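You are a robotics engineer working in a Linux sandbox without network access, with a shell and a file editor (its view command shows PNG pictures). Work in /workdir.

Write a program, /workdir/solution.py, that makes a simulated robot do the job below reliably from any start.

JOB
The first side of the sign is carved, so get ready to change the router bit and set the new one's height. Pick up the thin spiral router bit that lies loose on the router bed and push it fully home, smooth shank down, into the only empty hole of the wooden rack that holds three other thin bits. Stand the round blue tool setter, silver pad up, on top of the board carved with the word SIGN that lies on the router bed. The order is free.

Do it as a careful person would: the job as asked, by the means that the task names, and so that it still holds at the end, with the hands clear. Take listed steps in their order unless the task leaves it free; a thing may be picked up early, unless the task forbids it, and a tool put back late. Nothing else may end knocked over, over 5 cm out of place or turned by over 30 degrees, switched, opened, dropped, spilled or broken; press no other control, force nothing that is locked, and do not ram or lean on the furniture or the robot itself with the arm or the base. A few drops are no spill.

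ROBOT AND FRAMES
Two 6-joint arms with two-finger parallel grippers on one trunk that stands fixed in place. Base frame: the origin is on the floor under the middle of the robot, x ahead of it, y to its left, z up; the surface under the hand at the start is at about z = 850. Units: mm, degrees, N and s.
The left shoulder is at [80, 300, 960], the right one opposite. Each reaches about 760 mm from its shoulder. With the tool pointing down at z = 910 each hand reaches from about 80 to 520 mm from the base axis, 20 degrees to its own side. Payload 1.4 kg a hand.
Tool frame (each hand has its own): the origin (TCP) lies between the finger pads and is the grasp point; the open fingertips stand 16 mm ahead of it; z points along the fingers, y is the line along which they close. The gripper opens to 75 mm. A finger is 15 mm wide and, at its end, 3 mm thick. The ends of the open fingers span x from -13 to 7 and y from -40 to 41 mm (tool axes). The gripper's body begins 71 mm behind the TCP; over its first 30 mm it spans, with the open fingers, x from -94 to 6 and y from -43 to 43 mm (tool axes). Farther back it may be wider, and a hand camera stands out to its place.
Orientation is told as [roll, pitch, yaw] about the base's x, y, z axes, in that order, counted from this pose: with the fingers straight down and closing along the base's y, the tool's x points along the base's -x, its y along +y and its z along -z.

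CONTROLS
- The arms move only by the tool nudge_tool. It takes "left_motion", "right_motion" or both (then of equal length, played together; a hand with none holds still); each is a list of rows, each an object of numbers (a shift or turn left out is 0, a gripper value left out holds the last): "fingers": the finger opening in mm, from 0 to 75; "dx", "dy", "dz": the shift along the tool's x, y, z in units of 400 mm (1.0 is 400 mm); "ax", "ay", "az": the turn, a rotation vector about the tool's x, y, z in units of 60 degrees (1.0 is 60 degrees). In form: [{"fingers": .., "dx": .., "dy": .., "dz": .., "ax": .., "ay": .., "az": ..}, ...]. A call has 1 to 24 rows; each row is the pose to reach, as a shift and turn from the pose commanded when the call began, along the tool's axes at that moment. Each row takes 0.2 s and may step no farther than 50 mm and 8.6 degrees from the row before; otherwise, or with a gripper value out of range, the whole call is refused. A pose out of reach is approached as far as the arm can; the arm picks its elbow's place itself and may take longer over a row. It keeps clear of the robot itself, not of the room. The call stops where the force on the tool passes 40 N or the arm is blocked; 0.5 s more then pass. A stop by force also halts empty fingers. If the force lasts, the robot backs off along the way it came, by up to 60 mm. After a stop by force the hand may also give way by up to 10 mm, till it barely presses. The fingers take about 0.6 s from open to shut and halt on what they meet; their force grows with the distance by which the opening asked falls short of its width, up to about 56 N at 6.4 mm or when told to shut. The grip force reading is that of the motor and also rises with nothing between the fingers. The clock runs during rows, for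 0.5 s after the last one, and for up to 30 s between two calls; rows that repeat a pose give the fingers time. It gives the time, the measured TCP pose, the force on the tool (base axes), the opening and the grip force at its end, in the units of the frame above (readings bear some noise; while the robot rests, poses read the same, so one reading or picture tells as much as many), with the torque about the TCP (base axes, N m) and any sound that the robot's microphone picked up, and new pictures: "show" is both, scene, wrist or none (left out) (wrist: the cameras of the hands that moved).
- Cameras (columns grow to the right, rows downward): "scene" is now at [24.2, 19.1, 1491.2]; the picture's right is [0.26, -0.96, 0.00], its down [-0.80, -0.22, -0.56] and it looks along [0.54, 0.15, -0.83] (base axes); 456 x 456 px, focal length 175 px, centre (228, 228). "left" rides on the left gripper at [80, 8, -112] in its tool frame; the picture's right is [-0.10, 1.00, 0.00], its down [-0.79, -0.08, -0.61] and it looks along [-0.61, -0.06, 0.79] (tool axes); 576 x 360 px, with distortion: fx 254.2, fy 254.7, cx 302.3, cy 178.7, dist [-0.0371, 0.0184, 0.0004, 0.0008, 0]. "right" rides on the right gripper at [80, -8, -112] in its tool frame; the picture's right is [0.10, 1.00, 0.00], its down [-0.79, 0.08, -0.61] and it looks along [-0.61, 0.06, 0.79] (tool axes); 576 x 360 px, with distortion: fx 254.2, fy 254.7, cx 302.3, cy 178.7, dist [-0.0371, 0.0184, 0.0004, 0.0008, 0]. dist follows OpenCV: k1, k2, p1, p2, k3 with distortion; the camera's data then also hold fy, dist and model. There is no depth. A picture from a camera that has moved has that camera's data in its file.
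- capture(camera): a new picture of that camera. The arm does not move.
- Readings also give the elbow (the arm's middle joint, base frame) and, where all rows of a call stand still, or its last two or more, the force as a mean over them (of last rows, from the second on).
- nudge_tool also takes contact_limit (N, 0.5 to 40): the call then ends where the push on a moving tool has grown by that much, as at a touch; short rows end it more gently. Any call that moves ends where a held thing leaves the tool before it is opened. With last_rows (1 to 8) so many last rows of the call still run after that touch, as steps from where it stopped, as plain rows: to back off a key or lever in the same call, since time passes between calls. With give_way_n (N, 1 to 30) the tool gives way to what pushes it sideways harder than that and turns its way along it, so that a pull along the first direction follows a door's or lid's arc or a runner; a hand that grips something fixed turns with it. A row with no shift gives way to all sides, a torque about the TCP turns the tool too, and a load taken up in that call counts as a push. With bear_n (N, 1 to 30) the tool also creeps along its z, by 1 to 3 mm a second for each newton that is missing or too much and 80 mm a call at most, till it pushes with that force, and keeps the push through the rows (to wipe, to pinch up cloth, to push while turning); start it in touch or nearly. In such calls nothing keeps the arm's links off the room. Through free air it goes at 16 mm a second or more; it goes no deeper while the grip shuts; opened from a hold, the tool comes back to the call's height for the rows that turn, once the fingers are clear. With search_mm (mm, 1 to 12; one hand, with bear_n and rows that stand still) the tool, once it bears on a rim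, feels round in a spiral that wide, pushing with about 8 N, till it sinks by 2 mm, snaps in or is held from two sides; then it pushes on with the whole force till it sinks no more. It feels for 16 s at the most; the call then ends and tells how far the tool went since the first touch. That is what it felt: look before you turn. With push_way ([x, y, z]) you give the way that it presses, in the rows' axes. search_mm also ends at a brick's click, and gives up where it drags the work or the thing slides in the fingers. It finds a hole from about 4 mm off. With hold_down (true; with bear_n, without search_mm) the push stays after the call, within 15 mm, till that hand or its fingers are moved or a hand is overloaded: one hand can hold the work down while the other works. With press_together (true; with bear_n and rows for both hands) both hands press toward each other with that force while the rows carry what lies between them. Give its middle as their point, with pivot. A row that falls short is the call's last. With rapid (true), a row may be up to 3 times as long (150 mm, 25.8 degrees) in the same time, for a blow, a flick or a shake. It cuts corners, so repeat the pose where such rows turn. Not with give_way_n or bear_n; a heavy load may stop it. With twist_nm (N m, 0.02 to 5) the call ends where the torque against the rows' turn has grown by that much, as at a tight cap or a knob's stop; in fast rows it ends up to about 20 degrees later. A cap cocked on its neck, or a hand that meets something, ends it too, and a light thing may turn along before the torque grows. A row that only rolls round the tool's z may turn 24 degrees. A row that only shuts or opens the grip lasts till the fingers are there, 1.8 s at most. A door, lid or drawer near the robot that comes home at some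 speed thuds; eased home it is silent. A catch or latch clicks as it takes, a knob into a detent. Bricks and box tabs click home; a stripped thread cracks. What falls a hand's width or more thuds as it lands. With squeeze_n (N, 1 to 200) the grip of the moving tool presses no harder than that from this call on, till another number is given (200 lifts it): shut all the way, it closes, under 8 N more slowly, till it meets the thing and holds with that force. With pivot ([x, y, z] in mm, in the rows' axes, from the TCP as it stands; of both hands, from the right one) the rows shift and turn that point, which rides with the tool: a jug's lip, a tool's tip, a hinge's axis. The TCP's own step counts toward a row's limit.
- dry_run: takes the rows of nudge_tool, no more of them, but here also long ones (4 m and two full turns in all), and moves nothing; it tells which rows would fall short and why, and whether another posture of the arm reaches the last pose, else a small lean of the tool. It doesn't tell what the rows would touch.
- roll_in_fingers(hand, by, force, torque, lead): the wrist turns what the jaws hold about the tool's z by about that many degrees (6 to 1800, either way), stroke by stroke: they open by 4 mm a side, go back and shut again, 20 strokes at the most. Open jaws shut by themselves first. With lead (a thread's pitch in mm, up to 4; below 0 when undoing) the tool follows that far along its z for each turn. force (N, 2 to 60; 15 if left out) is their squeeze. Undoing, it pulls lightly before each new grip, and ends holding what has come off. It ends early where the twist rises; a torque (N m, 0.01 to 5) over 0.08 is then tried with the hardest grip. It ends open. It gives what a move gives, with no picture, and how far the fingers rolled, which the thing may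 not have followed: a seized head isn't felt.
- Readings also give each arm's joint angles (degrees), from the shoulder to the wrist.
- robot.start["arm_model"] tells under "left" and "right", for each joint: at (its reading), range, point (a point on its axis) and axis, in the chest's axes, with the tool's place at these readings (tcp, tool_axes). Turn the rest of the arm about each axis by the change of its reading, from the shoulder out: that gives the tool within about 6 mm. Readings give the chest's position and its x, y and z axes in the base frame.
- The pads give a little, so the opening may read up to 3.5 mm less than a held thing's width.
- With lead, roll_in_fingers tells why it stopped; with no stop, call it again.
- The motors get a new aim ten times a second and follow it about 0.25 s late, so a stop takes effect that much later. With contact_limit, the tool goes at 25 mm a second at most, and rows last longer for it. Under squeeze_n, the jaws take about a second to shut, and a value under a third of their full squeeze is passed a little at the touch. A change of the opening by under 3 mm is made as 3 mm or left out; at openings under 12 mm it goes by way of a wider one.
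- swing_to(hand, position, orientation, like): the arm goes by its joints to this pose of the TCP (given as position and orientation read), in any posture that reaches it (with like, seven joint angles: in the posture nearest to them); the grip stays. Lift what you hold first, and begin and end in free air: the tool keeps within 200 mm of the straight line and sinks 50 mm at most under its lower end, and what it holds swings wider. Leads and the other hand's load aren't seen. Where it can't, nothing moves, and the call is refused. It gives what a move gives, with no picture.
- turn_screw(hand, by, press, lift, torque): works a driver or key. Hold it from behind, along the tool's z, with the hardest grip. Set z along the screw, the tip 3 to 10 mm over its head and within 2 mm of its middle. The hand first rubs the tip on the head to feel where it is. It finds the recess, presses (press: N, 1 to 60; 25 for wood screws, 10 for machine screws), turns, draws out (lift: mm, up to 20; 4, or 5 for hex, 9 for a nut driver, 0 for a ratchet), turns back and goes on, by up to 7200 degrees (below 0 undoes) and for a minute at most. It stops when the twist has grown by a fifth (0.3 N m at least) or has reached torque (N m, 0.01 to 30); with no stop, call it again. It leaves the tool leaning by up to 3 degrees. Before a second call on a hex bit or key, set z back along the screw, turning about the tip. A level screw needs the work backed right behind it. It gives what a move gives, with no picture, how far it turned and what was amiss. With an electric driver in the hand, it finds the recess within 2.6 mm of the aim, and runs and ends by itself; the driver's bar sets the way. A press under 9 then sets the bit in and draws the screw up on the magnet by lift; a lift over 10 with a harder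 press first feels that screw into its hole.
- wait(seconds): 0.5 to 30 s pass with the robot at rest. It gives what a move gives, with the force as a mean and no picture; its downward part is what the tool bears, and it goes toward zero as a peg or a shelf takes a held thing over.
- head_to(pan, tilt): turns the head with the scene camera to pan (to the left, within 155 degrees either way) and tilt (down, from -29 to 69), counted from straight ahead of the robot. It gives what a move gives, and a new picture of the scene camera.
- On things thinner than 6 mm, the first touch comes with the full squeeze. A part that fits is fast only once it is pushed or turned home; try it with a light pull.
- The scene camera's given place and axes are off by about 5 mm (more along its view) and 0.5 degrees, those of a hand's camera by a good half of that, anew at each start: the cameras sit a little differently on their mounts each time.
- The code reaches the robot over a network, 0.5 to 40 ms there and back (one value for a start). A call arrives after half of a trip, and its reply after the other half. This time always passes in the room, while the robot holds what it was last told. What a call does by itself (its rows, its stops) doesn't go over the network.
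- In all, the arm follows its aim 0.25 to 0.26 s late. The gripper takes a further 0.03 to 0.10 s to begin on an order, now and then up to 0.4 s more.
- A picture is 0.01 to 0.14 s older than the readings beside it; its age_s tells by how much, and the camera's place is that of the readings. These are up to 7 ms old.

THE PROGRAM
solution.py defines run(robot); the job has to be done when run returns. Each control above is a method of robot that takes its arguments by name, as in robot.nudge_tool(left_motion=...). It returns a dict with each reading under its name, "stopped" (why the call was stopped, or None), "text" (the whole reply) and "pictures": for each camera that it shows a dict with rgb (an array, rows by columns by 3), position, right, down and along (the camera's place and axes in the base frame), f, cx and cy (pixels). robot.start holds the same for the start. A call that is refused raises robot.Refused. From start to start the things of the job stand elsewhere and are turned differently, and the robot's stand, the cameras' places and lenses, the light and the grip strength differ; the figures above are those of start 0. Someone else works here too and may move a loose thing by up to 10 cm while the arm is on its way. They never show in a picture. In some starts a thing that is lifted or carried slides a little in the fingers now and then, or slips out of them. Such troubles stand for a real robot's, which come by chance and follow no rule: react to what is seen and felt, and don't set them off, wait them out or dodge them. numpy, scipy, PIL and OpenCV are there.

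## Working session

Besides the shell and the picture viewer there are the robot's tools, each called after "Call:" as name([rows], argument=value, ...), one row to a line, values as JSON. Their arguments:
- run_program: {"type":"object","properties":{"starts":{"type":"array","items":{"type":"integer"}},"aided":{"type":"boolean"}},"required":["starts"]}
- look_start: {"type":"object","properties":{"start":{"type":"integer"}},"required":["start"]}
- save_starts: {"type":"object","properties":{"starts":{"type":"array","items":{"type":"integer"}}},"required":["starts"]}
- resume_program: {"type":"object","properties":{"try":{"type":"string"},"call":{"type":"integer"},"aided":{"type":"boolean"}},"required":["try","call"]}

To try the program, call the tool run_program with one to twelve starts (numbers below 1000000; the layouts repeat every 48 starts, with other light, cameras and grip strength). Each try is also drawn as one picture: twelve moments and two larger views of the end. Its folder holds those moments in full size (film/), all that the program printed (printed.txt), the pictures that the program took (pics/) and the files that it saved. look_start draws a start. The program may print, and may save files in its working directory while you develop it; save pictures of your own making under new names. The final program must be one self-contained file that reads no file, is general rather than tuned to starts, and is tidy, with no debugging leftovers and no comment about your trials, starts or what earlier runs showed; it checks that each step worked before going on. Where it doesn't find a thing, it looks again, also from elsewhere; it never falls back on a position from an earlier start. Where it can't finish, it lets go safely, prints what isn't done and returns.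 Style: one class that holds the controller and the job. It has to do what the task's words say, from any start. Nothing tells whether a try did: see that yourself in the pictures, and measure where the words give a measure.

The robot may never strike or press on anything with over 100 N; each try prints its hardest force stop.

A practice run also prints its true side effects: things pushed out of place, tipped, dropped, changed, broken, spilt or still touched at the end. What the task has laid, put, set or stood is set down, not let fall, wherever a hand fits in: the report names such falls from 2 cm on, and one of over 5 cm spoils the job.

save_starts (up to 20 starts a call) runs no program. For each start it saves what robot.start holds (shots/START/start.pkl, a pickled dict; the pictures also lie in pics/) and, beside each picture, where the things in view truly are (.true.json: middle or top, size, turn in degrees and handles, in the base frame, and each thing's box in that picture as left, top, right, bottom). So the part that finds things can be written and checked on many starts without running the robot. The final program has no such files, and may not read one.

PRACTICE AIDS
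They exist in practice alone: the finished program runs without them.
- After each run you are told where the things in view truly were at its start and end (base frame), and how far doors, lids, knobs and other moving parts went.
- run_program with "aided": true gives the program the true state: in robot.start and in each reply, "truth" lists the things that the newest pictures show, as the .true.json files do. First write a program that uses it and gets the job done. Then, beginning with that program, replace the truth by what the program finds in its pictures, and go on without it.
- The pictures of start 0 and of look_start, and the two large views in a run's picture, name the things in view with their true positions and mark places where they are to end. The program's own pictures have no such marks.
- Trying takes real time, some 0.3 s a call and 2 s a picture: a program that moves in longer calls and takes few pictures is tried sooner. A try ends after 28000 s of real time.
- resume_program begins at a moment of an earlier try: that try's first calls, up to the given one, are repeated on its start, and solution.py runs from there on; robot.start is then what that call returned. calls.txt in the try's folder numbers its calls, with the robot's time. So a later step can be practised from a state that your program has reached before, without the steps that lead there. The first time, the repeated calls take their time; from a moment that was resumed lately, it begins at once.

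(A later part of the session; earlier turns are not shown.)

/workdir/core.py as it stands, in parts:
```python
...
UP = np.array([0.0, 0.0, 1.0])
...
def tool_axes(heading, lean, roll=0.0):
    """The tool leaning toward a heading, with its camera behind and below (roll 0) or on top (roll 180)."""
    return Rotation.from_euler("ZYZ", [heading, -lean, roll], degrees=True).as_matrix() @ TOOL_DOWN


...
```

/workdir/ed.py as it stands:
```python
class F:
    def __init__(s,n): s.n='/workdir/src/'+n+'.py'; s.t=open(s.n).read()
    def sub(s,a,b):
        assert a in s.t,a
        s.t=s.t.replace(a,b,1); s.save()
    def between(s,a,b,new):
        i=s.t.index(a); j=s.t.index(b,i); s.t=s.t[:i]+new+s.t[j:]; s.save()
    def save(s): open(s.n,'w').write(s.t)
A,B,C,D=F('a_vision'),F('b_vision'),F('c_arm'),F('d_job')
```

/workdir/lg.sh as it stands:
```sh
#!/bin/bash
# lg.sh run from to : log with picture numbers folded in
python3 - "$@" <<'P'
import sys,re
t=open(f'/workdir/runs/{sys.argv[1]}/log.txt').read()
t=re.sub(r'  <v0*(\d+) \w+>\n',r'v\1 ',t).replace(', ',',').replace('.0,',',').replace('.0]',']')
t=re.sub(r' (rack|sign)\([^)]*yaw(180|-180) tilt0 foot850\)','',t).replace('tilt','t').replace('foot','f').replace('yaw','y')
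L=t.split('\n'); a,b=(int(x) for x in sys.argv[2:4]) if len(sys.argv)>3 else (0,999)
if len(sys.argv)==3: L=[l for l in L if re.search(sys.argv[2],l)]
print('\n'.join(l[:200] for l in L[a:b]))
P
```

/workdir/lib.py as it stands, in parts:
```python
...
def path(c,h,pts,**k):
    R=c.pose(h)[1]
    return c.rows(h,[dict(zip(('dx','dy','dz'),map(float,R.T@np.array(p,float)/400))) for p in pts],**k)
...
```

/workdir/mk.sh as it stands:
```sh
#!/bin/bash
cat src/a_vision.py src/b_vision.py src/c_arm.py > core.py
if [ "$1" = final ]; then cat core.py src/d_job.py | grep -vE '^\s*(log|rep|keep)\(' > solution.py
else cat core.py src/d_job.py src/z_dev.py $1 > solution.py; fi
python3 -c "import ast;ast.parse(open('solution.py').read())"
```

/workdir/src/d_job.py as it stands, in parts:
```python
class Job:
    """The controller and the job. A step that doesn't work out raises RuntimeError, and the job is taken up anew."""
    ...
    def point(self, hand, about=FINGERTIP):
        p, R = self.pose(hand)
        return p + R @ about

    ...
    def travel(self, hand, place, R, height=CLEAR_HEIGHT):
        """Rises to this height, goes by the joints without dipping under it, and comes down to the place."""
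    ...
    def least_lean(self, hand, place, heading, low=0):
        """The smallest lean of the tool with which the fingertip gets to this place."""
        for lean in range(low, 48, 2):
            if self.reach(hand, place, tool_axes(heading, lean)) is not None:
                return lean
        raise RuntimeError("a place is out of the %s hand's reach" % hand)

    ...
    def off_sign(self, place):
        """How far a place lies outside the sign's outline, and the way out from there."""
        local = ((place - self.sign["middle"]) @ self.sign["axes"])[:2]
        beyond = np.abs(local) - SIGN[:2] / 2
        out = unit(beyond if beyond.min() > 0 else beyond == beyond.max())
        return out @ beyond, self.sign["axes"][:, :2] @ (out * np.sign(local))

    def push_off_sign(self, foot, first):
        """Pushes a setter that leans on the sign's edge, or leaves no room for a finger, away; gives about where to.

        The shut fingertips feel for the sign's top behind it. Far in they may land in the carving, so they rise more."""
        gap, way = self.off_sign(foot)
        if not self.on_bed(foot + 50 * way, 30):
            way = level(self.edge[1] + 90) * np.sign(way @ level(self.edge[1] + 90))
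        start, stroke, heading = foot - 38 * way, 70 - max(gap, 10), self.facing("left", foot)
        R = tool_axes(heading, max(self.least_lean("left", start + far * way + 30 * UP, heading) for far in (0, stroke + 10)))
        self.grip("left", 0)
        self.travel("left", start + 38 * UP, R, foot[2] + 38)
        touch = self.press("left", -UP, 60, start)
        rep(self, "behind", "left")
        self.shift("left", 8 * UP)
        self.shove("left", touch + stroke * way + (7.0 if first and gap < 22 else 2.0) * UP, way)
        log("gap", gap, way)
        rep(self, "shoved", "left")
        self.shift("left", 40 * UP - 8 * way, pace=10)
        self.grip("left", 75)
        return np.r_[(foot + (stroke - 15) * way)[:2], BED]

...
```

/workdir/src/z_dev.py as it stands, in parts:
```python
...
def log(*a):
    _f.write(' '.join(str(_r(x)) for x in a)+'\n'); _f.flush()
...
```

Call:
run_program(starts=[48,25,17,12,41,30], aided=true)

```text
start 48: the program ran to its end; ended at 213 s after 191 calls; force stops 0; side effects: none; picture: runs/049_start48/film.png
truly, at the start (base frame, mm): front bit rack hole top [530.0, -228.0, 854.0], turned 180.0 degrees; tool setter middle [623.0, 185.0, 858.0], turned 68.0 degrees; carved sign middle [537.0, 498.0, 856.0], turned -120.0 degrees; ball-nose router bit middle [530.0, -284.0, 873.0], turned 180.0 degrees; bit rack middle [530.0, -270.0, 860.0], turned 180.0 degrees; engraving router bit middle [530.0, -256.0, 873.0], turned 180.0 degrees; tool setter pad middle [623.0, 185.0, 868.0], slid to -0.0 (shut 0.0, open 3.0); down jog key middle [666.0, -458.0, 903.0], slid to -0.0 (shut 0.0, open 3.0); wing nut middle [709.0, 221.0, 876.0], turned -90.0 degrees; hold-down clamp middle [711.0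, 221.0, 860.0], turned 91.0 degrees; collet spanner middle [723.0, -298.0, 852.0], turned 0.0 degrees; locating pin middle [660.0, -75.0, 876.0], turned -90.0 degrees; home key middle [749.0, -403.0, 903.0], slid to -0.0 (shut 0.0, open 3.0); locating pin middle [690.0, -75.0, 876.0], turned -90.0 degrees; pin block middle [705.0, -75.0, 860.0], turned -90.0 degrees; locating pin middle [720.0, -75.0, 876.0], turned -90.0 degrees
truly, at the end (base frame, mm): front bit rack hole top [530.0, -228.0, 854.0], turned 180.0 degrees; tool setter middle [531.0, 498.0, 870.0], turned 103.0 degrees; carved sign middle [536.0, 498.0, 856.0], turned -120.0 degrees; tool setter pad middle [531.0, 498.0, 880.0], slid to -0.0 (shut 0.0, open 3.0); wing nut middle [709.0, 221.0, 876.0], turned -90.0 degrees; hold-down clamp middle [711.0, 221.0, 860.0], turned 91.0 degrees; clamp bolt middle [709.0, 221.0, 863.0], turned -90.0 degrees; fine router bit middle [530.0, -312.0, 873.0], turned 180.0 degrees; ball-nose router bit middle [530.0, -284.0, 873.0], turned 180.0 degrees; bit rack middle [530.0, -270.0, 860.0], turned 180.0 degrees
truly, parts that move: tool setter pad slides from 0 (shut) to 3 (open) mm: -0 at the start, -0 to -0 on the way, -0 at the end; down jog key slides from 0 (shut) to 3 (open) mm: -0 at the start, -0 to -0 on the way, -0 at the end; home key slides from 0 (shut) to 3 (open) mm: -0 at the start, -0 to -0 on the way, -0 at the end

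start 25: the program ran to its end; ended at 178 s after 169 calls; force stops 0; side effects: none; picture: runs/049_start25/film.png
truly, at the start (base frame, mm): spiral router bit middle [419.0, -130.0, 852.0], turned 90.0 degrees; front bit rack hole top [430.0, -228.0, 854.0], turned 180.0 degrees; tool setter middle [507.0, 122.0, 858.0], turned 124.0 degrees; carved sign middle [397.0, 431.0, 856.0], turned -154.0 degrees; fine router bit middle [430.0, -312.0, 873.0], turned 180.0 degrees; ball-nose router bit middle [430.0, -284.0, 873.0], turned 180.0 degrees; bit rack middle [430.0, -270.0, 860.0], turned 180.0 degrees; engraving router bit middle [430.0, -256.0, 873.0], turned 180.0 degrees; tool setter pad middle [507.0, 122.0, 868.0], slid to -0.0 (shut 0.0, open 3.0); hold-down clamp middle [611.0, 221.0, 860.0], turned 91.0 degrees; collet spanner middle [623.0, -298.0, 852.0], turned 0.0 degrees; down jog key middle [566.0, -458.0, 903.0], slid to -0.0 (shut 0.0, open 3.0); right jog key middle [595.0, -430.0, 903.0], slid to -0.0 (shut 0.0, open 3.0); up jog key middle [622.0, -458.0, 903.0], slid to -0.0 (shut 0.0, open 3.0); locating pin middle [560.0, -75.0, 876.0], turned -90.0 degrees; program dial middle [585.0, -515.0, 909.0], turned to 180.0 degrees (shut 0.0, open 180.0)
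truly, at the end (base frame, mm): front bit rack hole top [430.0, -228.0, 854.0], turned 180.0 degrees; tool setter middle [392.0, 443.0, 870.0], turned 163.0 degrees; carved sign middle [396.0, 433.0, 856.0], turned -154.0 degrees; tool setter pad middle [392.0, 443.0, 880.0], slid to -0.0 (shut 0.0, open 3.0); fine router bit middle [430.0, -312.0, 873.0], turned 180.0 degrees; ball-nose router bit middle [430.0, -284.0, 873.0], turned 180.0 degrees; bit rack middle [430.0, -270.0, 860.0], turned 180.0 degrees; wing nut middle [609.0, 221.0, 876.0], turned -90.0 degrees; hold-down clamp middle [611.0, 221.0, 860.0], turned 91.0 degrees; clamp bolt middle [609.0, 221.0, 863.0], turned -90.0 degrees; down jog key middle [566.0, -458.0, 903.0], slid to -0.0 (shut 0.0, open 3.0); forward jog key middle [570.0, -403.0, 903.0], slid to -0.0 (shut 0.0, open 3.0); right jog key middle [595.0, -430.0, 903.0], slid to -0.0 (shut 0.0, open 3.0); left jog key middle [595.0, -376.0, 903.0], slid to -0.0 (shut 0.0, open 3.0); up jog key middle [622.0, -458.0, 903.0], slid to -0.0 (shut 0.0, open 3.0); back jog key middle [620.0, -403.0, 903.0], slid to -0.0 (shut 0.0, open 3.0)
truly, parts that move: tool setter pad slides from 0 (shut) to 3 (open) mm: -0 at the start, -0 to -0 on the way, -0 at the end; down jog key slides from 0 (shut) to 3 (open) mm: -0 at the start, -0 to -0 on the way, -0 at the end; right jog key slides from 0 (shut) to 3 (open) mm: -0 at the start, -0 to -0 on the way, -0 at the end; up jog key slides from 0 (shut) to 3 (open) mm: -0 at the start, -0 to -0 on the way, -0 at the end; program dial turns from 0 (shut) to 180 (open) degrees: 180 at the start, 180 to 180 on the way, 180 at the end; forward jog key slides from 0 (shut) to 3 (open) mm: -0 at the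 start, -0 to -0 on the way, -0 at the end; left jog key slides from 0 (shut) to 3 (open) mm: -0 at the start, -0 to -0 on the way, -0 at the end; power switch turns from 0 (shut) to 90 (open) degrees: 0 at the start, 0 to 0 on the way, 0 at the end

start 17: the program ran to its end; ended at 219 s after 193 calls; force stops 0; side effects: none; picture: runs/049_start17/film.png
truly, at the start (base frame, mm): front bit rack hole top [580.0, -278.0, 854.0], turned 180.0 degrees; tool setter middle [443.0, 200.0, 858.0], turned 171.0 degrees; carved sign middle [669.0, 344.0, 856.0], turned 84.0 degrees; tool setter pad middle [443.0, 200.0, 868.0], slid to -0.0 (shut 0.0, open 3.0); bit rack middle [580.0, -320.0, 860.0], turned 180.0 degrees; locating pin middle [710.0, -125.0, 876.0], turned -90.0 degrees; collet spanner middle [773.0, -348.0, 852.0], turned 0.0 degrees; hold-down clamp middle [761.0, 171.0, 860.0], turned 91.0 degrees; pin block middle [755.0, -125.0, 860.0], turned -90.0 degrees
truly, at the end (base frame, mm): front bit rack hole top [580.0, -278.0, 854.0], turned 180.0 degrees; tool setter middle [695.0, 333.0, 870.0], turned -159.0 degrees; carved sign middle [669.0, 344.0, 856.0], turned 84.0 degrees; tool setter pad middle [695.0, 333.0, 880.0], slid to -0.0 (shut 0.0, open 3.0); wing nut middle [759.0, 171.0, 876.0], turned -90.0 degrees; hold-down clamp middle [761.0, 171.0, 860.0], turned 91.0 degrees; clamp bolt middle [759.0, 171.0, 863.0], turned -90.0 degrees; fine router bit middle [580.0, -362.0, 873.0], turned 180.0 degrees; ball-nose router bit middle [580.0, -334.0, 873.0], turned 180.0 degrees; bit rack middle [580.0, -320.0, 860.0], turned 180.0 degrees
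truly, parts that move: tool setter pad slides from 0 (shut) to 3 (open) mm: -0 at the start, -0 to -0 on the way, -0 at the end

start 12: the program ran to its end; ended at 266 s after 200 calls; force stops 0; side effects: none; picture: runs/049_start12/film.png
truly, at the start (base frame, mm): spiral router bit middle [469.0, -180.0, 852.0], turned 90.0 degrees; front bit rack hole top [480.0, -278.0, 854.0], turned 180.0 degrees; tool setter middle [511.0, 64.0, 858.0], turned 144.0 degrees; carved sign middle [559.0, 324.0, 856.0], turned -91.0 degrees; engraving router bit middle [480.0, -306.0, 873.0], turned 180.0 degrees; bit rack middle [480.0, -320.0, 860.0], turned 180.0 degrees; ball-nose router bit middle [480.0, -334.0, 873.0], turned 180.0 degrees; tool setter pad middle [511.0, 64.0, 868.0], slid to -0.0 (shut 0.0, open 3.0); forward jog key middle [620.0, -453.0, 903.0], slid to -0.0 (shut 0.0, open 3.0); locating pin middle [610.0, -125.0, 876.0], turned -90.0 degrees; collet spanner middle [673.0, -348.0, 852.0], turned 0.0 degrees; wing nut middle [659.0, 171.0, 876.0], turned -90.0 degrees; hold-down clamp middle [661.0, 171.0, 860.0], turned 91.0 degrees; locating pin middle [640.0, -125.0, 876.0], turned -90.0 degrees; down jog key middle [616.0, -508.0, 903.0], slid to -0.0 (shut 0.0, open 3.0); right jog key middle [645.0, -480.0, 903.0], slid to -0.0 (shut 0.0, open 3.0)
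truly, at the end (base frame, mm): front bit rack hole top [480.0, -278.0, 854.0], turned 180.0 degrees; tool setter middle [617.0, 138.0, 868.0], turned -123.0 degrees; carved sign middle [559.0, 324.0, 856.0], turned -91.0 degrees; tool setter pad middle [615.0, 135.0, 877.0], slid to -0.0 (shut 0.0, open 3.0); wing nut middle [660.0, 171.0, 876.0], turned -90.0 degrees; hold-down clamp middle [661.0, 171.0, 860.0], turned 91.0 degrees; clamp bolt middle [660.0, 171.0, 863.0], turned -90.0 degrees; locating pin middle [640.0, -125.0, 876.0], turned -90.0 degrees; locating pin middle [670.0, -125.0, 876.0], turned -90.0 degrees; locating pin middle [700.0, -125.0, 876.0], turned -90.0 degrees; pin block middle [655.0, -125.0, 860.0], turned -90.0 degrees; fine router bit middle [480.0, -362.0, 873.0], turned 180.0 degrees; ball-nose router bit middle [480.0, -334.0, 873.0], turned 180.0 degrees; spoilboard middle [921.0, 287.0, 856.0], turned -90.0 degrees; bit rack middle [480.0, -320.0, 860.0], turned 180.0 degrees; engraving router bit middle [480.0, -306.0, 873.0], turned 180.0 degrees
truly, parts that move: tool setter pad slides from 0 (shut) to 3 (open) mm: -0 at the start, -0 to -0 on the way, -0 at the end; forward jog key slides from 0 (shut) to 3 (open) mm: -0 at the start, -0 to -0 on the way, -0 at the end; down jog key slides from 0 (shut) to 3 (open) mm: -0 at the start, -0 to -0 on the way, -0 at the end; right jog key slides from 0 (shut) to 3 (open) mm: -0 at the start, -0 to -0 on the way, -0 at the end; back jog key slides from 0 (shut) to 3 (open) mm: -0 at the start, -0 to -0 on the way, -0 at the end
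Not done: the tool setter does not stand on the sign (the fingers didn't get round the setter).

start 41: the program ran to its end; ended at 170 s after 158 calls; force stops 0; side effects: none; picture: runs/049_start41/film.png
truly, at the start (base frame, mm): front bit rack hole top [530.0, -228.0, 854.0], turned 180.0 degrees; tool setter middle [596.0, 159.0, 858.0], turned 80.0 degrees; carved sign middle [470.0, 467.0, 856.0], turned -71.0 degrees; bit rack middle [530.0, -270.0, 860.0], turned 180.0 degrees; engraving router bit middle [530.0, -256.0, 873.0], turned 180.0 degrees; tool setter pad middle [596.0, 159.0, 868.0], slid to -0.0 (shut 0.0, open 3.0); forward jog key middle [670.0, -403.0, 903.0], slid to -0.0 (shut 0.0, open 3.0); down jog key middle [666.0, -458.0, 903.0], slid to -0.0 (shut 0.0, open 3.0); wing nut middle [709.0, 221.0, 876.0], turned -90.0 degrees; hold-down clamp middle [711.0, 221.0, 860.0], turned 91.0 degrees; right jog key middle [695.0, -430.0, 903.0], slid to -0.0 (shut 0.0, open 3.0); collet spanner middle [723.0, -298.0, 852.0], turned 0.0 degrees; back jog key middle [720.0, -403.0, 903.0], slid to -0.0 (shut 0.0, open 3.0); locating pin middle [660.0, -75.0, 876.0], turned -90.0 degrees; program dial middle [685.0, -515.0, 909.0], turned to 180.0 degrees (shut 0.0, open 180.0); up jog key middle [722.0, -458.0, 903.0], slid to -0.0 (shut 0.0, open 3.0)
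truly, at the end (base frame, mm): front bit rack hole top [530.0, -228.0, 854.0], turned 180.0 degrees; tool setter middle [465.0, 454.0, 870.0], turned 101.0 degrees; carved sign middle [470.0, 467.0, 856.0], turned -71.0 degrees; tool setter pad middle [465.0, 454.0, 880.0], slid to -0.0 (shut 0.0, open 3.0); wing nut middle [709.0, 221.0, 876.0], turned -90.0 degrees; fine router bit middle [530.0, -312.0, 873.0], turned 180.0 degrees; hold-down clamp middle [711.0, 221.0, 860.0], turned 91.0 degrees; clamp bolt middle [709.0, 221.0, 863.0], turned -90.0 degrees; ball-nose router bit middle [530.0, -284.0, 873.0], turned 180.0 degrees; bit rack middle [530.0, -270.0, 860.0], turned 180.0 degrees
truly, parts that move: tool setter pad slides from 0 (shut) to 3 (open) mm: -0 at the start, -0 to -0 on the way, -0 at the end; forward jog key slides from 0 (shut) to 3 (open) mm: -0 at the start, -0 to -0 on the way, -0 at the end; down jog key slides from 0 (shut) to 3 (open) mm: -0 at the start, -0 to -0 on the way, -0 at the end; right jog key slides from 0 (shut) to 3 (open) mm: -0 at the start, -0 to -0 on the way, -0 at the end; back jog key slides from 0 (shut) to 3 (open) mm: -0 at the start, -0 to -0 on the way, -0 at the end; program dial turns from 0 (shut) to 180 (open) degrees: 180 at the start, 180 to 180 on the way, 180 at the end; up jog key slides from 0 (shut) to 3 (open) mm: -0 at the start, -0 to -0 on the way, -0 at the end

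start 30: the program ran to its end; ended at 213 s after 203 calls; force stops 0; side effects: none; picture: runs/049_start30/film.png
truly, at the start (base frame, mm): spiral router bit middle [469.0, -180.0, 852.0], turned 90.0 degrees; front bit rack hole top [480.0, -278.0, 854.0], turned 180.0 degrees; tool setter middle [504.0, 187.0, 858.0], turned -14.0 degrees; carved sign middle [449.0, 417.0, 856.0], turned 49.0 degrees; engraving router bit middle [480.0, -306.0, 873.0], turned 180.0 degrees; bit rack middle [480.0, -320.0, 860.0], turned 180.0 degrees; ball-nose router bit middle [480.0, -334.0, 873.0], turned 180.0 degrees; tool setter pad middle [504.0, 187.0, 868.0], slid to -0.0 (shut 0.0, open 3.0); forward jog key middle [620.0, -453.0, 903.0], slid to -0.0 (shut 0.0, open 3.0); left jog key middle [645.0, -426.0, 903.0], slid to -0.0 (shut 0.0, open 3.0); locating pin middle [610.0, -125.0, 876.0], turned -90.0 degrees; collet spanner middle [673.0, -348.0, 852.0], turned 0.0 degrees; hold-down clamp middle [661.0, 171.0, 860.0], turned 91.0 degrees; down jog key middle [616.0, -508.0, 903.0], slid to -0.0 (shut 0.0, open 3.0); locating pin middle [640.0, -125.0, 876.0], turned -90.0 degrees; right jog key middle [645.0, -480.0, 903.0], slid to -0.0 (shut 0.0, open 3.0)
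truly, at the end (base frame, mm): front bit rack hole top [480.0, -278.0, 854.0], turned 180.0 degrees; tool setter middle [456.0, 414.0, 870.0], turned 9.0 degrees; carved sign middle [446.0, 417.0, 856.0], turned 50.0 degrees; tool setter pad middle [456.0, 414.0, 880.0], slid to -0.0 (shut 0.0, open 3.0); fine router bit middle [480.0, -362.0, 873.0], turned 180.0 degrees; ball-nose router bit middle [480.0, -334.0, 873.0], turned 180.0 degrees; engraving router bit middle [480.0, -306.0, 873.0], turned 180.0 degrees; bit rack middle [480.0, -320.0, 860.0], turned 180.0 degrees; wing nut middle [659.0, 171.0, 876.0], turned -90.0 degrees; hold-down clamp middle [661.0, 171.0, 860.0], turned 91.0 degrees; clamp bolt middle [659.0, 171.0, 863.0], turned -90.0 degrees; forward jog key middle [620.0, -453.0, 903.0], slid to -0.0 (shut 0.0, open 3.0); down jog key middle [616.0, -508.0, 903.0], slid to -0.0 (shut 0.0, open 3.0)
truly, parts that move: tool setter pad slides from 0 (shut) to 3 (open) mm: -0 at the start, -0 to -0 on the way, -0 at the end; forward jog key slides from 0 (shut) to 3 (open) mm: -0 at the start, -0 to -0 on the way, -0 at the end; left jog key slides from 0 (shut) to 3 (open) mm: -0 at the start, -0 to -0 on the way, -0 at the end; down jog key slides from 0 (shut) to 3 (open) mm: -0 at the start, -0 to -0 on the way, -0 at the end; right jog key slides from 0 (shut) to 3 (open) mm: -0 at the start, -0 to -0 on the way, -0 at the end
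```

```bash
cd /workdir; for r in 12 17 48 25 41 30; do echo == $r; ./lg.sh 049_start$r 'OFFSET|set down|TROUBLE|behind|shoved|gap|off the|gripped' | sed 's/range [0-9. ]*//; s/\] \[[^]]*\] w [0-9.]* /] /' | cut -c1-140 | tail -n +3 | head -16; done
```

```text
== 12
 [56s] set down ft [643.5,158.4,883.7]  setter(639,150,891 y158 t15 f874) sign(559,324,856 y-91 t0 f850)
setter off the middle [176.3,71,0]
TROUBLE the setter is not seen standing on the sign's word
setter off the middle [181.1,72.3,0]
TROUBLE the fingers didn't get round the setter
setter off the middle [180.4,72.4,0]
TROUBLE the fingers didn't get round the setter
TROUBLE the fingers didn't get round the setter
setter off the middle [181.5,72.7,0]
setter off the middle [177.9,67.7,0]
TROUBLE the fingers didn't get round the setter
setter off the middle [178.1,72.1,0]
TROUBLE the fingers didn't get round the setter
setter off the middle [179.9,71.8,0]
TROUBLE the fingers didn't get round the setter
setter off the middle [179.7,71.9,0]
== 17
 [65s] set down ft [568.6,234.7,866.6]  setter(564,236,871 y-179 t1 f862) sign(669,344,856 y84 t0 f850)
setter off the middle [-119.6,110.4,0]
TROUBLE the setter is not seen standing on the sign's word
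setter off the middle [-119.2,111.7,-0]
TROUBLE the fingers didn't get round the setter
TROUBLE the fingers didn't get round the setter
 [192s] gripped ft [486.6,188.8,853.5]  setter(488,190,858 y-177 t0 f850) sign(669,344,856 y84 t0 f850)
 [207s] set down ft [694.2,334.4,868.4]  setter(696,333,871 y-159 t1 f862) sign(669,344,856 y84 t0 f850)
setter off the middle [-9.89,-11.3,0]
setter off the middle [-9.95,-11.69,0]
== 48
 [72s] set down ft [466.9,373.5,851.4]  setter(466,372,860 y91 t2 f851) sign(537,498,856 y-120 t0 f850)
TROUBLE the setter is not seen standing on the sign's word
TROUBLE a place is out of the left hand's reach
 [140s] behind ft [489.3,404.8,861.1]  setter(466,372,858 y91 t0 f850) sign(537,498,856 y-120 t0 f850)
gap 33.386 [-0.54,-0.84,0]
 [154s] shoved ft [467.5,372.5,856.8]  setter(446,354,858 y86 t0 f850) sign(536,498,856 y-120 t0 f850)
 [179s] gripped ft [443.4,354.7,849.6]  setter(444,355,858 y87 t0 f850) sign(536,498,856 y-120 t0 f850)
 [201s] set down ft [529.3,500.5,862.8]  setter(531,498,871 y103 t2 f862) sign(536,498,856 y-120 t0 f850)
setter off the middle [-0.7,5.74,-0]
setter off the middle [1.03,6.27,0]
== 25
OFFSET [50.5,-132.5,0] 34
 [68s] set down ft [435.6,302.8,847.7]  setter(441,302,858 y147 t0 f850) sign(397,431,856 y-154 t0 f850)
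setter off the middle [20.1,142.4,0]
TROUBLE the setter is not seen standing on the sign's word
setter off the middle [17.7,142.6,0]
 [114s] behind ft [424.1,335.3,849.1]  setter(441,302,858 y147 t0 f850) sign(396,433,856 y-154 t0 f850)
gap 40.062 [0.4,-0.91,0]
 [125s] shoved ft [436.3,308.8,851.4]  setter(444,280,858 y137 t0 f850) sign(396,433,856 y-154 t0 f850)
 [148s] gripped ft [435.3,277.6,849.4]  setter(444,277,858 y136 t0 f850) sign(396,433,856 y-154 t0 f850)
 [167s] set down ft [384.6,437.3,861.7]  setter(392,443,870 y163 t0 f862) sign(396,433,856 y-154 t0 f850)
setter off the middle [-2.93,0.05,0]
setter off the middle [-3.25,0.18,0]
== 41
 [64s] set down ft [532.7,347.3,860]  setter(533,347,872 y104 t8 f860) sign(470,467,856 y-71 t0 f850)
setter off the middle [134.2,21.8,0]
TROUBLE the setter is not seen standing on the sign's word
setter off the middle [133.9,24.5,0]
 [102s] behind ft [524.8,372.2,860.9]  setter(537,340,858 y79 t0 f850) sign(470,467,856 y-71 t0 f850)
gap 22.495 [0.29,-0.96,0]
 [119s] shoved ft [539,325.3,863.4]  setter(547,303,858 y78 t0 f850) sign(470,467,856 y-71 t0 f850)
 [142s] gripped ft [540.6,298,848.5]  setter(547,298,858 y79 t0 f850) sign(470,467,856 y-71 t0 f850)
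 [160s] set down ft [459,449,860.8]  setter(465,454,870 y101 t0 f862) sign(470,467,856 y-71 t0 f850)
setter off the middle [8.8,2.9,0]
setter off the middle [8.49,-0.15,0]
== 30
OFFSET [106.9,-57.7,0] 34
 [71s] set down ft [567,361,851.9]  setter(565,360,859 y10 t2 f850) sign(449,417,856 y49 t0 f850)
setter off the middle [23.4,-109.5,0]
TROUBLE the setter is not seen standing on the sign's word
setter off the middle [24.3,-108.9,0]
 [114s] behind ft [542.8,388.4,865.1]  setter(566,360,858 y10 t0 f850) sign(446,418,856 y50 t0 f850)
gap 36.299 [0.76,-0.65,0]
 [126s] shoved ft [570.5,365.1,869.2]  setter(573,349,858 y3 t0 f850) sign(446,418,856 y50 t0 f850)
 [149s] gripped ft [575.6,349.6,853.2]  setter(573,350,858 y3 t0 f850) sign(446,418,856 y50 t0 f850)
TROUBLE the left arm stopped: stopped in row 5 (left hand): the held thing left the tool; the commanded pose is now the measured one
setter off the middle [12.8,-38.4,0]
 [188s] gripped ft [492,405.2,861.7]  setter(492,402,870 y6 t0 f862) sign(446,417,856 y50 t0 f850)
 [203s] set down ft [455.5,417.6,863.2]  setter(456,414,871 y9 t1 f862) sign(446,417,856 y50 t0 f850)
setter off the middle [1.35,1.5,0]
setter off the middle [0.64,1.68,0]
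```

```bash
cd /workdir; ./lg.sh 049_start17 '.' | grep -v '^ *press\|shove \[' | sed 's/range [0-9. ]*//; s/ sign(.*//' | grep -v '^ *$\|^frames\|^v[0-9]* *$' | cut -c1-150 | sed -n 12,52p; echo; ./lg.sh 049_start48 '.' | grep -v '^ *press' | sed 's/range [0-9. ]*//; s/ sign(.*//' | grep -v '^ *$\|^frames\|^v[0-9]* *$' | cut -c1-150 | sed -n 12,50p
```

```text
 [65s] set down ft [568.6,234.7,866.6] [-0.3,-47.1,-7.3] w 52.5  setter(564,236,871 y-179 t1 f862)
v7 frames [0.651,0.541,0.484,0.296]
sign seen [682.8,334.8,866.3] 0.066 0.651 [1.39,-0.6] from [680,333.5,867.6]
setter off the middle [-119.6,110.4,0]
 [72s] checked ft [564,327.8,987.1] [-0.2,-26.5,3.4] w 75.0  setter(564,233,867 y-180 t21 f849)
TROUBLE the setter is not seen standing on the sign's word
 [72s] trouble ft [564,327.8,987.1] [-0.2,-26.5,3.4] w 75.0  setter(564,233,867 y-180 t21 f849)
v8 signs [[671.5,347.2,862]] spots [[564,240,850]]
v9 frames [0.667,0.541,0.513,0.242]
sign seen [682.3,332.6,865.8] 0.065 0.667 [1.43,-0.25] from [671.5,347.2,862]
setter off the middle [-119.2,111.7,-0]
 [87s] checked ft [562.6,338.7,984.2] [0.2,-24.3,4.5] w 75.0  setter(564,233,867 y-180 t21 f849)
v10 setter seen [573.2,226.8,853.2] from [564,240,850]
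lean 44
v11 over setter None from [573.2,226.8,853.2]
TROUBLE the fingers didn't get round the setter
 [95s] trouble ft [570.8,226.3,890.6] [-0.3,-44.1,-8.6] w 75.0  setter(488,191,858 y-177 t0 f850)
v12 signs [[679.8,354.2,862],[552.6,662,862]] spots [[484,192,850]]
v13 frames [0.701,0.553,0.491,0.252]
sign seen [682.4,333,865.4] 0.066 0.701 [1.31,-0.48] from [679.8,354.2,862]
v14 setter seen [489.4,180.6,846.4] from [484,192,850]
lean 44
v15 over setter [489.6,182.7,852.8] from [489.4,180.6,846.4]
v16 at setter None touch [490.3,183,853.8]
 [132s] touch ft [490.3,183,853.8] [0.2,-46.3,-16.2] w 74.9  setter(488,191,858 y-177 t0 f850)
TROUBLE the fingers didn't get round the setter
 [132s] trouble ft [490.3,183,853.8] [0.2,-46.3,-16.2] w 74.9  setter(488,191,858 y-177 t0 f850)
v17 signs [[679.8,354.2,862],[556.4,650.5,862]] spots [[484,192,850]]
v18 frames [0.708,0.553,0.506,0.311]
sign seen [683,333.7,865.6] 0.064 0.708 [1.44,-0.4] from [679.8,354.2,862]
v19 setter seen [491.3,180.7,846] from [484,192,850]
lean 44
v20 over setter [489.4,182.2,852.7] from [491.3,180.7,846]
v21 at setter [485.1,186.4,852.6] touch [490.6,182.9,853.2]
 [171s] touch ft [490.6,182.9,853.2] [0.8,-46.7,-16.8] w 74.9  setter(488,191,858 y-177 t0 f850)
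v22 over setter [490.3,184.8,852.4] from [485.1,186.4,852.6]
v23 at setter [486.1,185,852.5] touch [485,187.4,854]
 [191s] touch ft [485,187.4,854] [0.1,-45.7,-15.4] w 74.9  setter(488,191,858 y-177 t0 f850)
 [192s] gripped ft [486.6,188.8,853.5] [0.9,-46.1,-15.7] w 52.6  setter(488,190,858 y-177 t0 f850)
aim [690.2,333.9,865.6]
 [207s] set down ft [694.2,334.4,868.4] [-0.7,-45.6,3.9] w 52.6  setter(696,333,871 y-159 t1 f862)

 [72s] set down ft [466.9,373.5,851.4] [-0.1,-34.2,11] w 52.9  setter(466,372,860 y91 t2 f851)
v7 frames [0.302,0.943,0.22,0.22]
sign seen [541.6,492.9,858.4] 0.054 0.943 [-0.94,-1.43] from [538.3,493,861.6]
TROUBLE the setter is not seen standing on the sign's word
 [79s] trouble ft [455.6,458.6,992.6] [0.1,-15,23] w 74.7  setter(466,372,858 y91 t0 f850)
v8 signs [[553.8,503.9,862],[400.3,-272,862]] spots [[468,368,850],[712,212,850]]
v9 frames [0.34,0.874,0.148,0.305]
sign seen [541.8,494.2,860.4] 0.053 0.874 [-0.37,-1.45] from [553.8,503.9,862]
v10 setter seen [472.2,371.1,845.9] from [468,368,850]
lean 18
v11 over setter [469.2,371.9,850.8] from [472.2,371.1,845.9]
TROUBLE a place is out of the left hand's reach
 [102s] trouble ft [465.9,370.5,883.4] [0.2,-18.3,10.2] w 0.0  setter(466,372,858 y91 t0 f850)
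v12 signs [[550,497.2,862],[403.6,-284,862]] spots [[468,360,850],[720,204,850]]
v13 frames [0.198,0.903,0.27,0.226]
sign seen [542.3,497.3,859.5] 0.054 0.903 [-0.6,-0.92] from [550,497.2,862]
v14 setter seen [472.7,367.9,847] from [468,360,850]
lean 18
v15 over setter [469.4,373.1,851] from [472.7,367.9,847]
 [140s] behind ft [489.3,404.8,861.1] [0.1,-1.7,10.7] w 0.0  setter(466,372,858 y91 t0 f850)
   shove [19.4,31.3,-1.6]
   shove [19.9,30.2,-1.6]
   shove [19.88,29.82,-1.57]
   shove [19.75,29.36,-1.23]
   shove [19.65,29.09,-1.26]
   shove [19.54,28.99,-1.29]
   shove [18.71,25.79,-1.31]
   shove [17.13,22.42,-1.62]
   shove [15.24,16.97,-2.12]
   shove [7.6,8.79,-7.38]
   shove [3.82,5.12,-9.83]
   shove [1.46,1.29,-8.41]
gap 33.386 [-0.54,-0.84,0]
 [154s] shoved ft [467.5,372.5,856.8] [0.7,-1.7,10.7] w 0.0  setter(446,354,858 y86 t0 f850)
v16 over setter [447.6,352.7,851.3] from [457.8,354.9,850]
v17 at setter [447.4,352.8,850.2] touch [442.7,352.6,849.9]
 [177s] touch ft [442.7,352.6,849.9] [0.2,-19.3,7.9] w 74.7  setter(445,353,858 y87 t0 f850)
 [179s] gripped ft [443.4,354.7,849.6] [0.8,-19.8,7.9] w 52.9  setter(444,355,858 y87 t0 f850)
aim [528.3,499.9,859.5]
```

```bash
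cd /workdir; python3 - <<'P'
import sys; sys.path.insert(0,'/workdir')
from ed import *
D.sub('''        R = tool_axes(heading, max(self.least_lean("left", start + far * way + 30 * UP, heading) for far in (0, stroke + 10)))
''','''        leans = [self.least_lean("left", start + far * way + 40 * UP, heading, self.setter_lean) for far in (0, stroke + 10)]
''')
D.sub('''        self.travel("left", start + 38 * UP, R, foot[2] + 38)
        touch''','''        self.travel("left", start + 38 * UP, tool_axes(heading, max(leans)), foot[2] + 38)
        touch''')
P
cat > src/x_off.py <<'P'

Job.rack_bit=lambda self,attempt:None
_ssd=Job.set_setter_down; _first=[True]
def _off(self,place):
    if _first[0]:
        _first[0]=False
        want=np.random.default_rng(int(abs(place[0]*1000))).choice([8,13,18])
        here=np.r_[self.point('left')[:2],place[2]]
        place=min(np.linspace(here,place,200),key=lambda p:abs(self.off_sign(p)[0]-want)); log('OFFSET',place,want)
    _ssd(self,place)
Job.set_setter_down=_off
_p=Job.persist
Job.persist=lambda self,step,hand,attempts:_p(self,step,hand,min(attempts,4))
P
./mk.sh src/x_off.py
```

```text
(no output)
```

Call:
run_program(starts=[48,25,12,33,40,44], aided=true)

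```text
start 48: the program ran to its end; ended at 205 s after 181 calls; force stops 0; side effects: none; picture: runs/050_start48/film.png
truly, at the start (base frame, mm): front bit rack hole top [530.0, -228.0, 854.0], turned 180.0 degrees; tool setter middle [623.0, 185.0, 858.0], turned 68.0 degrees; carved sign middle [537.0, 498.0, 856.0], turned -120.0 degrees; ball-nose router bit middle [530.0, -284.0, 873.0], turned 180.0 degrees; bit rack middle [530.0, -270.0, 860.0], turned 180.0 degrees; engraving router bit middle [530.0, -256.0, 873.0], turned 180.0 degrees; tool setter pad middle [623.0, 185.0, 868.0], slid to -0.0 (shut 0.0, open 3.0); down jog key middle [666.0, -458.0, 903.0], slid to -0.0 (shut 0.0, open 3.0); wing nut middle [709.0, 221.0, 876.0], turned -90.0 degrees; hold-down clamp middle [711.0, 221.0, 860.0], turned 91.0 degrees; collet spanner middle [723.0, -298.0, 852.0], turned 0.0 degrees; locating pin middle [660.0, -75.0, 876.0], turned -90.0 degrees; home key middle [749.0, -403.0, 903.0], slid to -0.0 (shut 0.0, open 3.0); locating pin middle [690.0, -75.0, 876.0], turned -90.0 degrees; pin block middle [705.0, -75.0, 860.0], turned -90.0 degrees; locating pin middle [720.0, -75.0, 876.0], turned -90.0 degrees
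truly, at the end (base frame, mm): front bit rack hole top [530.0, -228.0, 854.0], turned 180.0 degrees; tool setter middle [532.0, 494.0, 870.0], turned 106.0 degrees; carved sign middle [537.0, 498.0, 856.0], turned -120.0 degrees; tool setter pad middle [532.0, 494.0, 880.0], slid to -0.0 (shut 0.0, open 3.0); wing nut middle [709.0, 221.0, 876.0], turned -90.0 degrees; hold-down clamp middle [711.0, 221.0, 860.0], turned 91.0 degrees; clamp bolt middle [709.0, 221.0, 863.0], turned -90.0 degrees; fine router bit middle [530.0, -312.0, 873.0], turned 180.0 degrees; ball-nose router bit middle [530.0, -284.0, 873.0], turned 180.0 degrees; bit rack middle [530.0, -270.0, 860.0], turned 180.0 degrees
truly, parts that move: tool setter pad slides from 0 (shut) to 3 (open) mm: -0 at the start, -0 to -0 on the way, -0 at the end; down jog key slides from 0 (shut) to 3 (open) mm: -0 at the start, -0 to -0 on the way, -0 at the end; home key slides from 0 (shut) to 3 (open) mm: -0 at the start, -0 to -0 on the way, -0 at the end

start 25: the program ran to its end; ended at 176 s after 165 calls; force stops 0; side effects: none; picture: runs/050_start25/film.png
truly, at the start (base frame, mm): spiral router bit middle [419.0, -130.0, 852.0], turned 90.0 degrees; front bit rack hole top [430.0, -228.0, 854.0], turned 180.0 degrees; tool setter middle [507.0, 122.0, 858.0], turned 124.0 degrees; carved sign middle [397.0, 431.0, 856.0], turned -154.0 degrees; fine router bit middle [430.0, -312.0, 873.0], turned 180.0 degrees; ball-nose router bit middle [430.0, -284.0, 873.0], turned 180.0 degrees; bit rack middle [430.0, -270.0, 860.0], turned 180.0 degrees; engraving router bit middle [430.0, -256.0, 873.0], turned 180.0 degrees; tool setter pad middle [507.0, 122.0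, 868.0], slid to -0.0 (shut 0.0, open 3.0); hold-down clamp middle [611.0, 221.0, 860.0], turned 91.0 degrees; collet spanner middle [623.0, -298.0, 852.0], turned 0.0 degrees; down jog key middle [566.0, -458.0, 903.0], slid to -0.0 (shut 0.0, open 3.0); right jog key middle [595.0, -430.0, 903.0], slid to -0.0 (shut 0.0, open 3.0); up jog key middle [622.0, -458.0, 903.0], slid to -0.0 (shut 0.0, open 3.0); locating pin middle [560.0, -75.0, 876.0], turned -90.0 degrees; program dial middle [585.0, -515.0, 909.0], turned to 180.0 degrees (shut 0.0, open 180.0)
truly, at the end (base frame, mm): front bit rack hole top [430.0, -228.0, 854.0], turned 180.0 degrees; tool setter middle [392.0, 440.0, 870.0], turned 168.0 degrees; carved sign middle [397.0, 431.0, 856.0], turned -154.0 degrees; tool setter pad middle [392.0, 440.0, 880.0], slid to -0.0 (shut 0.0, open 3.0); fine router bit middle [430.0, -312.0, 873.0], turned 180.0 degrees; ball-nose router bit middle [430.0, -284.0, 873.0], turned 180.0 degrees; bit rack middle [430.0, -270.0, 860.0], turned 180.0 degrees; wing nut middle [609.0, 221.0, 876.0], turned -90.0 degrees; hold-down clamp middle [611.0, 221.0, 860.0], turned 91.0 degrees; clamp bolt middle [609.0, 221.0, 863.0], turned -90.0 degrees; down jog key middle [566.0, -458.0, 903.0], slid to -0.0 (shut 0.0, open 3.0); forward jog key middle [570.0, -403.0, 903.0], slid to -0.0 (shut 0.0, open 3.0); right jog key middle [595.0, -430.0, 903.0], slid to -0.0 (shut 0.0, open 3.0); left jog key middle [595.0, -376.0, 903.0], slid to -0.0 (shut 0.0, open 3.0); up jog key middle [622.0, -458.0, 903.0], slid to -0.0 (shut 0.0, open 3.0); back jog key middle [620.0, -403.0, 903.0], slid to -0.0 (shut 0.0, open 3.0)
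truly, parts that move: tool setter pad slides from 0 (shut) to 3 (open) mm: -0 at the start, -0 to 0.3 on the way, -0 at the end; down jog key slides from 0 (shut) to 3 (open) mm: -0 at the start, -0 to -0 on the way, -0 at the end; right jog key slides from 0 (shut) to 3 (open) mm: -0 at the start, -0 to -0 on the way, -0 at the end; up jog key slides from 0 (shut) to 3 (open) mm: -0 at the start, -0 to -0 on the way, -0 at the end; program dial turns from 0 (shut) to 180 (open) degrees: 180 at the start, 180 to 180 on the way, 180 at the end; forward jog key slides from 0 (shut) to 3 (open) mm: -0 at the start, -0 to -0 on the way, -0 at the end; power switch turns from 0 (shut) to 90 (open) degrees: 0 at the start, 0 to 0 on the way, 0 at the end; back jog key slides from 0 (shut) to 3 (open) mm: -0 at the start, -0 to -0 on the way, -0 at the end

start 12: the program ran to its end; ended at 197 s after 177 calls; force stops 0; side effects: none; picture: runs/050_start12/film.png
truly, at the start (base frame, mm): spiral router bit middle [469.0, -180.0, 852.0], turned 90.0 degrees; front bit rack hole top [480.0, -278.0, 854.0], turned 180.0 degrees; tool setter middle [511.0, 64.0, 858.0], turned 144.0 degrees; carved sign middle [559.0, 324.0, 856.0], turned -91.0 degrees; engraving router bit middle [480.0, -306.0, 873.0], turned 180.0 degrees; bit rack middle [480.0, -320.0, 860.0], turned 180.0 degrees; ball-nose router bit middle [480.0, -334.0, 873.0], turned 180.0 degrees; tool setter pad middle [511.0, 64.0, 868.0], slid to -0.0 (shut 0.0, open 3.0); forward jog key middle [620.0, -453.0, 903.0], slid to -0.0 (shut 0.0, open 3.0); locating pin middle [610.0, -125.0, 876.0], turned -90.0 degrees; collet spanner middle [673.0, -348.0, 852.0], turned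 0.0 degrees; wing nut middle [659.0, 171.0, 876.0], turned -90.0 degrees; hold-down clamp middle [661.0, 171.0, 860.0], turned 91.0 degrees; locating pin middle [640.0, -125.0, 876.0], turned -90.0 degrees; down jog key middle [616.0, -508.0, 903.0], slid to -0.0 (shut 0.0, open 3.0); right jog key middle [645.0, -480.0, 903.0], slid to -0.0 (shut 0.0, open 3.0)
truly, at the end (base frame, mm): front bit rack hole top [480.0, -278.0, 854.0], turned 180.0 degrees; tool setter middle [555.0, 324.0, 870.0], turned 172.0 degrees; carved sign middle [559.0, 324.0, 856.0], turned -91.0 degrees; tool setter pad middle [555.0, 324.0, 880.0], slid to -0.0 (shut 0.0, open 3.0); wing nut middle [659.0, 171.0, 876.0], turned -90.0 degrees; hold-down clamp middle [661.0, 171.0, 860.0], turned 91.0 degrees; fine router bit middle [480.0, -362.0, 873.0], turned 180.0 degrees; ball-nose router bit middle [480.0, -334.0, 873.0], turned 180.0 degrees; bit rack middle [480.0, -320.0, 860.0], turned 180.0 degrees; engraving router bit middle [480.0, -306.0, 873.0], turned 180.0 degrees; down jog key middle [616.0, -508.0, 903.0], slid to -0.0 (shut 0.0, open 3.0); forward jog key middle [620.0, -453.0, 903.0], slid to -0.0 (shut 0.0, open 3.0)
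truly, parts that move: tool setter pad slides from 0 (shut) to 3 (open) mm: -0 at the start, -0 to -0 on the way, -0 at the end; forward jog key slides from 0 (shut) to 3 (open) mm: -0 at the start, -0 to -0 on the way, -0 at the end; down jog key slides from 0 (shut) to 3 (open) mm: -0 at the start, -0 to -0 on the way, -0 at the end; right jog key slides from 0 (shut) to 3 (open) mm: -0 at the start, -0 to -0 on the way, -0 at the end; back jog key slides from 0 (shut) to 3 (open) mm: -0 at the start, -0 to -0 on the way, -0 at the end

start 33: the program ran to its end; ended at 111 s after 99 calls; force stops 0; side effects: none; picture: runs/050_start33/film.png
truly, at the start (base frame, mm): spiral router bit middle [469.0, -180.0, 852.0], turned 90.0 degrees; front bit rack hole top [480.0, -278.0, 854.0], turned 180.0 degrees; tool setter middle [346.0, 100.0, 858.0], turned 113.0 degrees; carved sign middle [469.0, 393.0, 856.0], turned 16.0 degrees; engraving router bit middle [480.0, -306.0, 873.0], turned 180.0 degrees; bit rack middle [480.0, -320.0, 860.0], turned 180.0 degrees; ball-nose router bit middle [480.0, -334.0, 873.0], turned 180.0 degrees; tool setter pad middle [346.0, 100.0, 868.0], slid to -0.0 (shut 0.0, open 3.0); forward jog key middle [620.0, -453.0, 903.0], slid to -0.0 (shut 0.0, open 3.0); left jog key middle [645.0, -426.0, 903.0], slid to -0.0 (shut 0.0, open 3.0); locating pin middle [610.0, -125.0, 876.0], turned -90.0 degrees; collet spanner middle [673.0, -348.0, 852.0], turned 0.0 degrees; wing nut middle [659.0, 171.0, 876.0], turned -90.0 degrees; hold-down clamp middle [661.0, 171.0, 860.0], turned 91.0 degrees; down jog key middle [616.0, -508.0, 903.0], slid to -0.0 (shut 0.0, open 3.0); locating pin middle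 [640.0, -125.0, 876.0], turned -90.0 degrees
truly, at the end (base frame, mm): front bit rack hole top [480.0, -278.0, 854.0], turned 180.0 degrees; tool setter middle [475.0, 382.0, 870.0], turned 166.0 degrees; carved sign middle [469.0, 393.0, 856.0], turned 16.0 degrees; tool setter pad middle [475.0, 382.0, 880.0], slid to -0.0 (shut 0.0, open 3.0); fine router bit middle [480.0, -362.0, 873.0], turned 180.0 degrees; ball-nose router bit middle [480.0, -334.0, 873.0], turned 180.0 degrees; wing nut middle [659.0, 171.0, 876.0], turned -90.0 degrees; bit rack middle [480.0, -320.0, 860.0], turned 180.0 degrees; engraving router bit middle [480.0, -306.0, 873.0], turned 180.0 degrees; hold-down clamp middle [661.0, 171.0, 860.0], turned 91.0 degrees; clamp bolt middle [659.0, 171.0, 863.0], turned -90.0 degrees; down jog key middle [616.0, -508.0, 903.0], slid to -0.0 (shut 0.0, open 3.0); forward jog key middle [620.0, -453.0, 903.0], slid to -0.0 (shut 0.0, open 3.0)
truly, parts that move: tool setter pad slides from 0 (shut) to 3 (open) mm: -0 at the start, -0 to -0 on the way, -0 at the end; forward jog key slides from 0 (shut) to 3 (open) mm: -0 at the start, -0 to -0 on the way, -0 at the end; left jog key slides from 0 (shut) to 3 (open) mm: -0 at the start, -0 to -0 on the way, -0 at the end; down jog key slides from 0 (shut) to 3 (open) mm: -0 at the start, -0 to -0 on the way, -0 at the end; right jog key slides from 0 (shut) to 3 (open) mm: -0 at the start, -0 to -0 on the way, -0 at the end; back jog key slides from 0 (shut) to 3 (open) mm: -0 at the start, -0 to -0 on the way, -0 at the end

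start 40: the program ran to its end; ended at 197 s after 178 calls; force stops 0; side effects: none; picture: runs/050_start40/film.png
truly, at the start (base frame, mm): front bit rack hole top [530.0, -228.0, 854.0], turned 180.0 degrees; tool setter middle [484.0, 131.0, 858.0], turned -150.0 degrees; carved sign middle [497.0, 337.0, 856.0], turned -58.0 degrees; ball-nose router bit middle [530.0, -284.0, 873.0], turned 180.0 degrees; bit rack middle [530.0, -270.0, 860.0], turned 180.0 degrees; engraving router bit middle [530.0, -256.0, 873.0], turned 180.0 degrees; tool setter pad middle [484.0, 131.0, 868.0], slid to -0.0 (shut 0.0, open 3.0); down jog key middle [666.0, -458.0, 903.0], slid to -0.0 (shut 0.0, open 3.0); hold-down clamp middle [711.0, 221.0, 860.0], turned 91.0 degrees; collet spanner middle [723.0, -298.0, 852.0], turned 0.0 degrees; locating pin middle [660.0, -75.0, 876.0], turned -90.0 degrees; program dial middle [685.0, -515.0, 909.0], turned to 180.0 degrees (shut 0.0, open 180.0); locating pin middle [690.0, -75.0, 876.0], turned -90.0 degrees; pin block middle [705.0, -75.0, 860.0], turned -90.0 degrees; locating pin middle [720.0, -75.0, 876.0], turned -90.0 degrees; marker pen middle [794.0, -178.0, 859.0], turned -84.0 degrees
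truly, at the end (base frame, mm): front bit rack hole top [530.0, -228.0, 854.0], turned 180.0 degrees; tool setter middle [490.0, 329.0, 870.0], turned -128.0 degrees; carved sign middle [497.0, 337.0, 856.0], turned -58.0 degrees; tool setter pad middle [490.0, 329.0, 880.0], slid to -0.0 (shut 0.0, open 3.0); hold-down clamp middle [711.0, 221.0, 860.0], turned 91.0 degrees; fine router bit middle [530.0, -312.0, 873.0], turned 180.0 degrees; ball-nose router bit middle [530.0, -284.0, 873.0], turned 180.0 degrees; bit rack middle [530.0, -270.0, 860.0], turned 180.0 degrees
truly, parts that move: tool setter pad slides from 0 (shut) to 3 (open) mm: -0 at the start, -0 to -0 on the way, -0 at the end; down jog key slides from 0 (shut) to 3 (open) mm: -0 at the start, -0 to -0 on the way, -0 at the end; program dial turns from 0 (shut) to 180 (open) degrees: 180 at the start, 180 to 180 on the way, 180 at the end; power switch turns from 0 (shut) to 90 (open) degrees: 0 at the start, 0 to 0 on the way, 0 at the end

start 44: the program ran to its end; ended at 188 s after 176 calls; force stops 0; side effects: none; picture: runs/050_start44/film.png
truly, at the start (base frame, mm): spiral router bit middle [469.0, -130.0, 852.0], turned 90.0 degrees; front bit rack hole top [480.0, -228.0, 854.0], turned 180.0 degrees; tool setter middle [434.0, 81.0, 858.0], turned 163.0 degrees; carved sign middle [553.0, 485.0, 856.0], turned -73.0 degrees; fine router bit middle [480.0, -312.0, 873.0], turned 180.0 degrees; ball-nose router bit middle [480.0, -284.0, 873.0], turned 180.0 degrees; bit rack middle [480.0, -270.0, 860.0], turned 180.0 degrees; engraving router bit middle [480.0, -256.0, 873.0], turned 180.0 degrees; tool setter pad middle [434.0, 81.0, 868.0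], slid to -0.0 (shut 0.0, open 3.0); down jog key middle [616.0, -458.0, 903.0], slid to -0.0 (shut 0.0, open 3.0); hold-down clamp middle [661.0, 221.0, 860.0], turned 91.0 degrees; collet spanner middle [673.0, -298.0, 852.0], turned 0.0 degrees; locating pin middle [610.0, -75.0, 876.0], turned -90.0 degrees; program dial middle [635.0, -515.0, 909.0], turned to 180.0 degrees (shut 0.0, open 180.0); locating pin middle [640.0, -75.0, 876.0], turned -90.0 degrees; pin block middle [655.0, -75.0, 860.0], turned -90.0 degrees
truly, at the end (base frame, mm): front bit rack hole top [480.0, -228.0, 854.0], turned 180.0 degrees; tool setter middle [556.0, 475.0, 870.0], turned -149.0 degrees; carved sign middle [553.0, 485.0, 856.0], turned -73.0 degrees; tool setter pad middle [556.0, 475.0, 880.0], slid to -0.0 (shut 0.0, open 3.0); wing nut middle [659.0, 221.0, 876.0], turned -90.0 degrees; hold-down clamp middle [661.0, 221.0, 860.0], turned 91.0 degrees; clamp bolt middle [659.0, 221.0, 863.0], turned -90.0 degrees; fine router bit middle [480.0, -312.0, 873.0], turned 180.0 degrees; ball-nose router bit middle [480.0, -284.0, 873.0], turned 180.0 degrees; bit rack middle [480.0, -270.0, 860.0], turned 180.0 degrees; down jog key middle [616.0, -458.0, 903.0], slid to -0.0 (shut 0.0, open 3.0); forward jog key middle [620.0, -403.0, 903.0], slid to -0.0 (shut 0.0, open 3.0)
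truly, parts that move: tool setter pad slides from 0 (shut) to 3 (open) mm: -0 at the start, -0 to -0 on the way, -0 at the end; down jog key slides from 0 (shut) to 3 (open) mm: -0 at the start, -0 to -0 on the way, -0 at the end; program dial turns from 0 (shut) to 180 (open) degrees: 180 at the start, 180 to 180 on the way, 180 at the end; forward jog key slides from 0 (shut) to 3 (open) mm: -0 at the start, -0 to -0 on the way, -0 at the end
```

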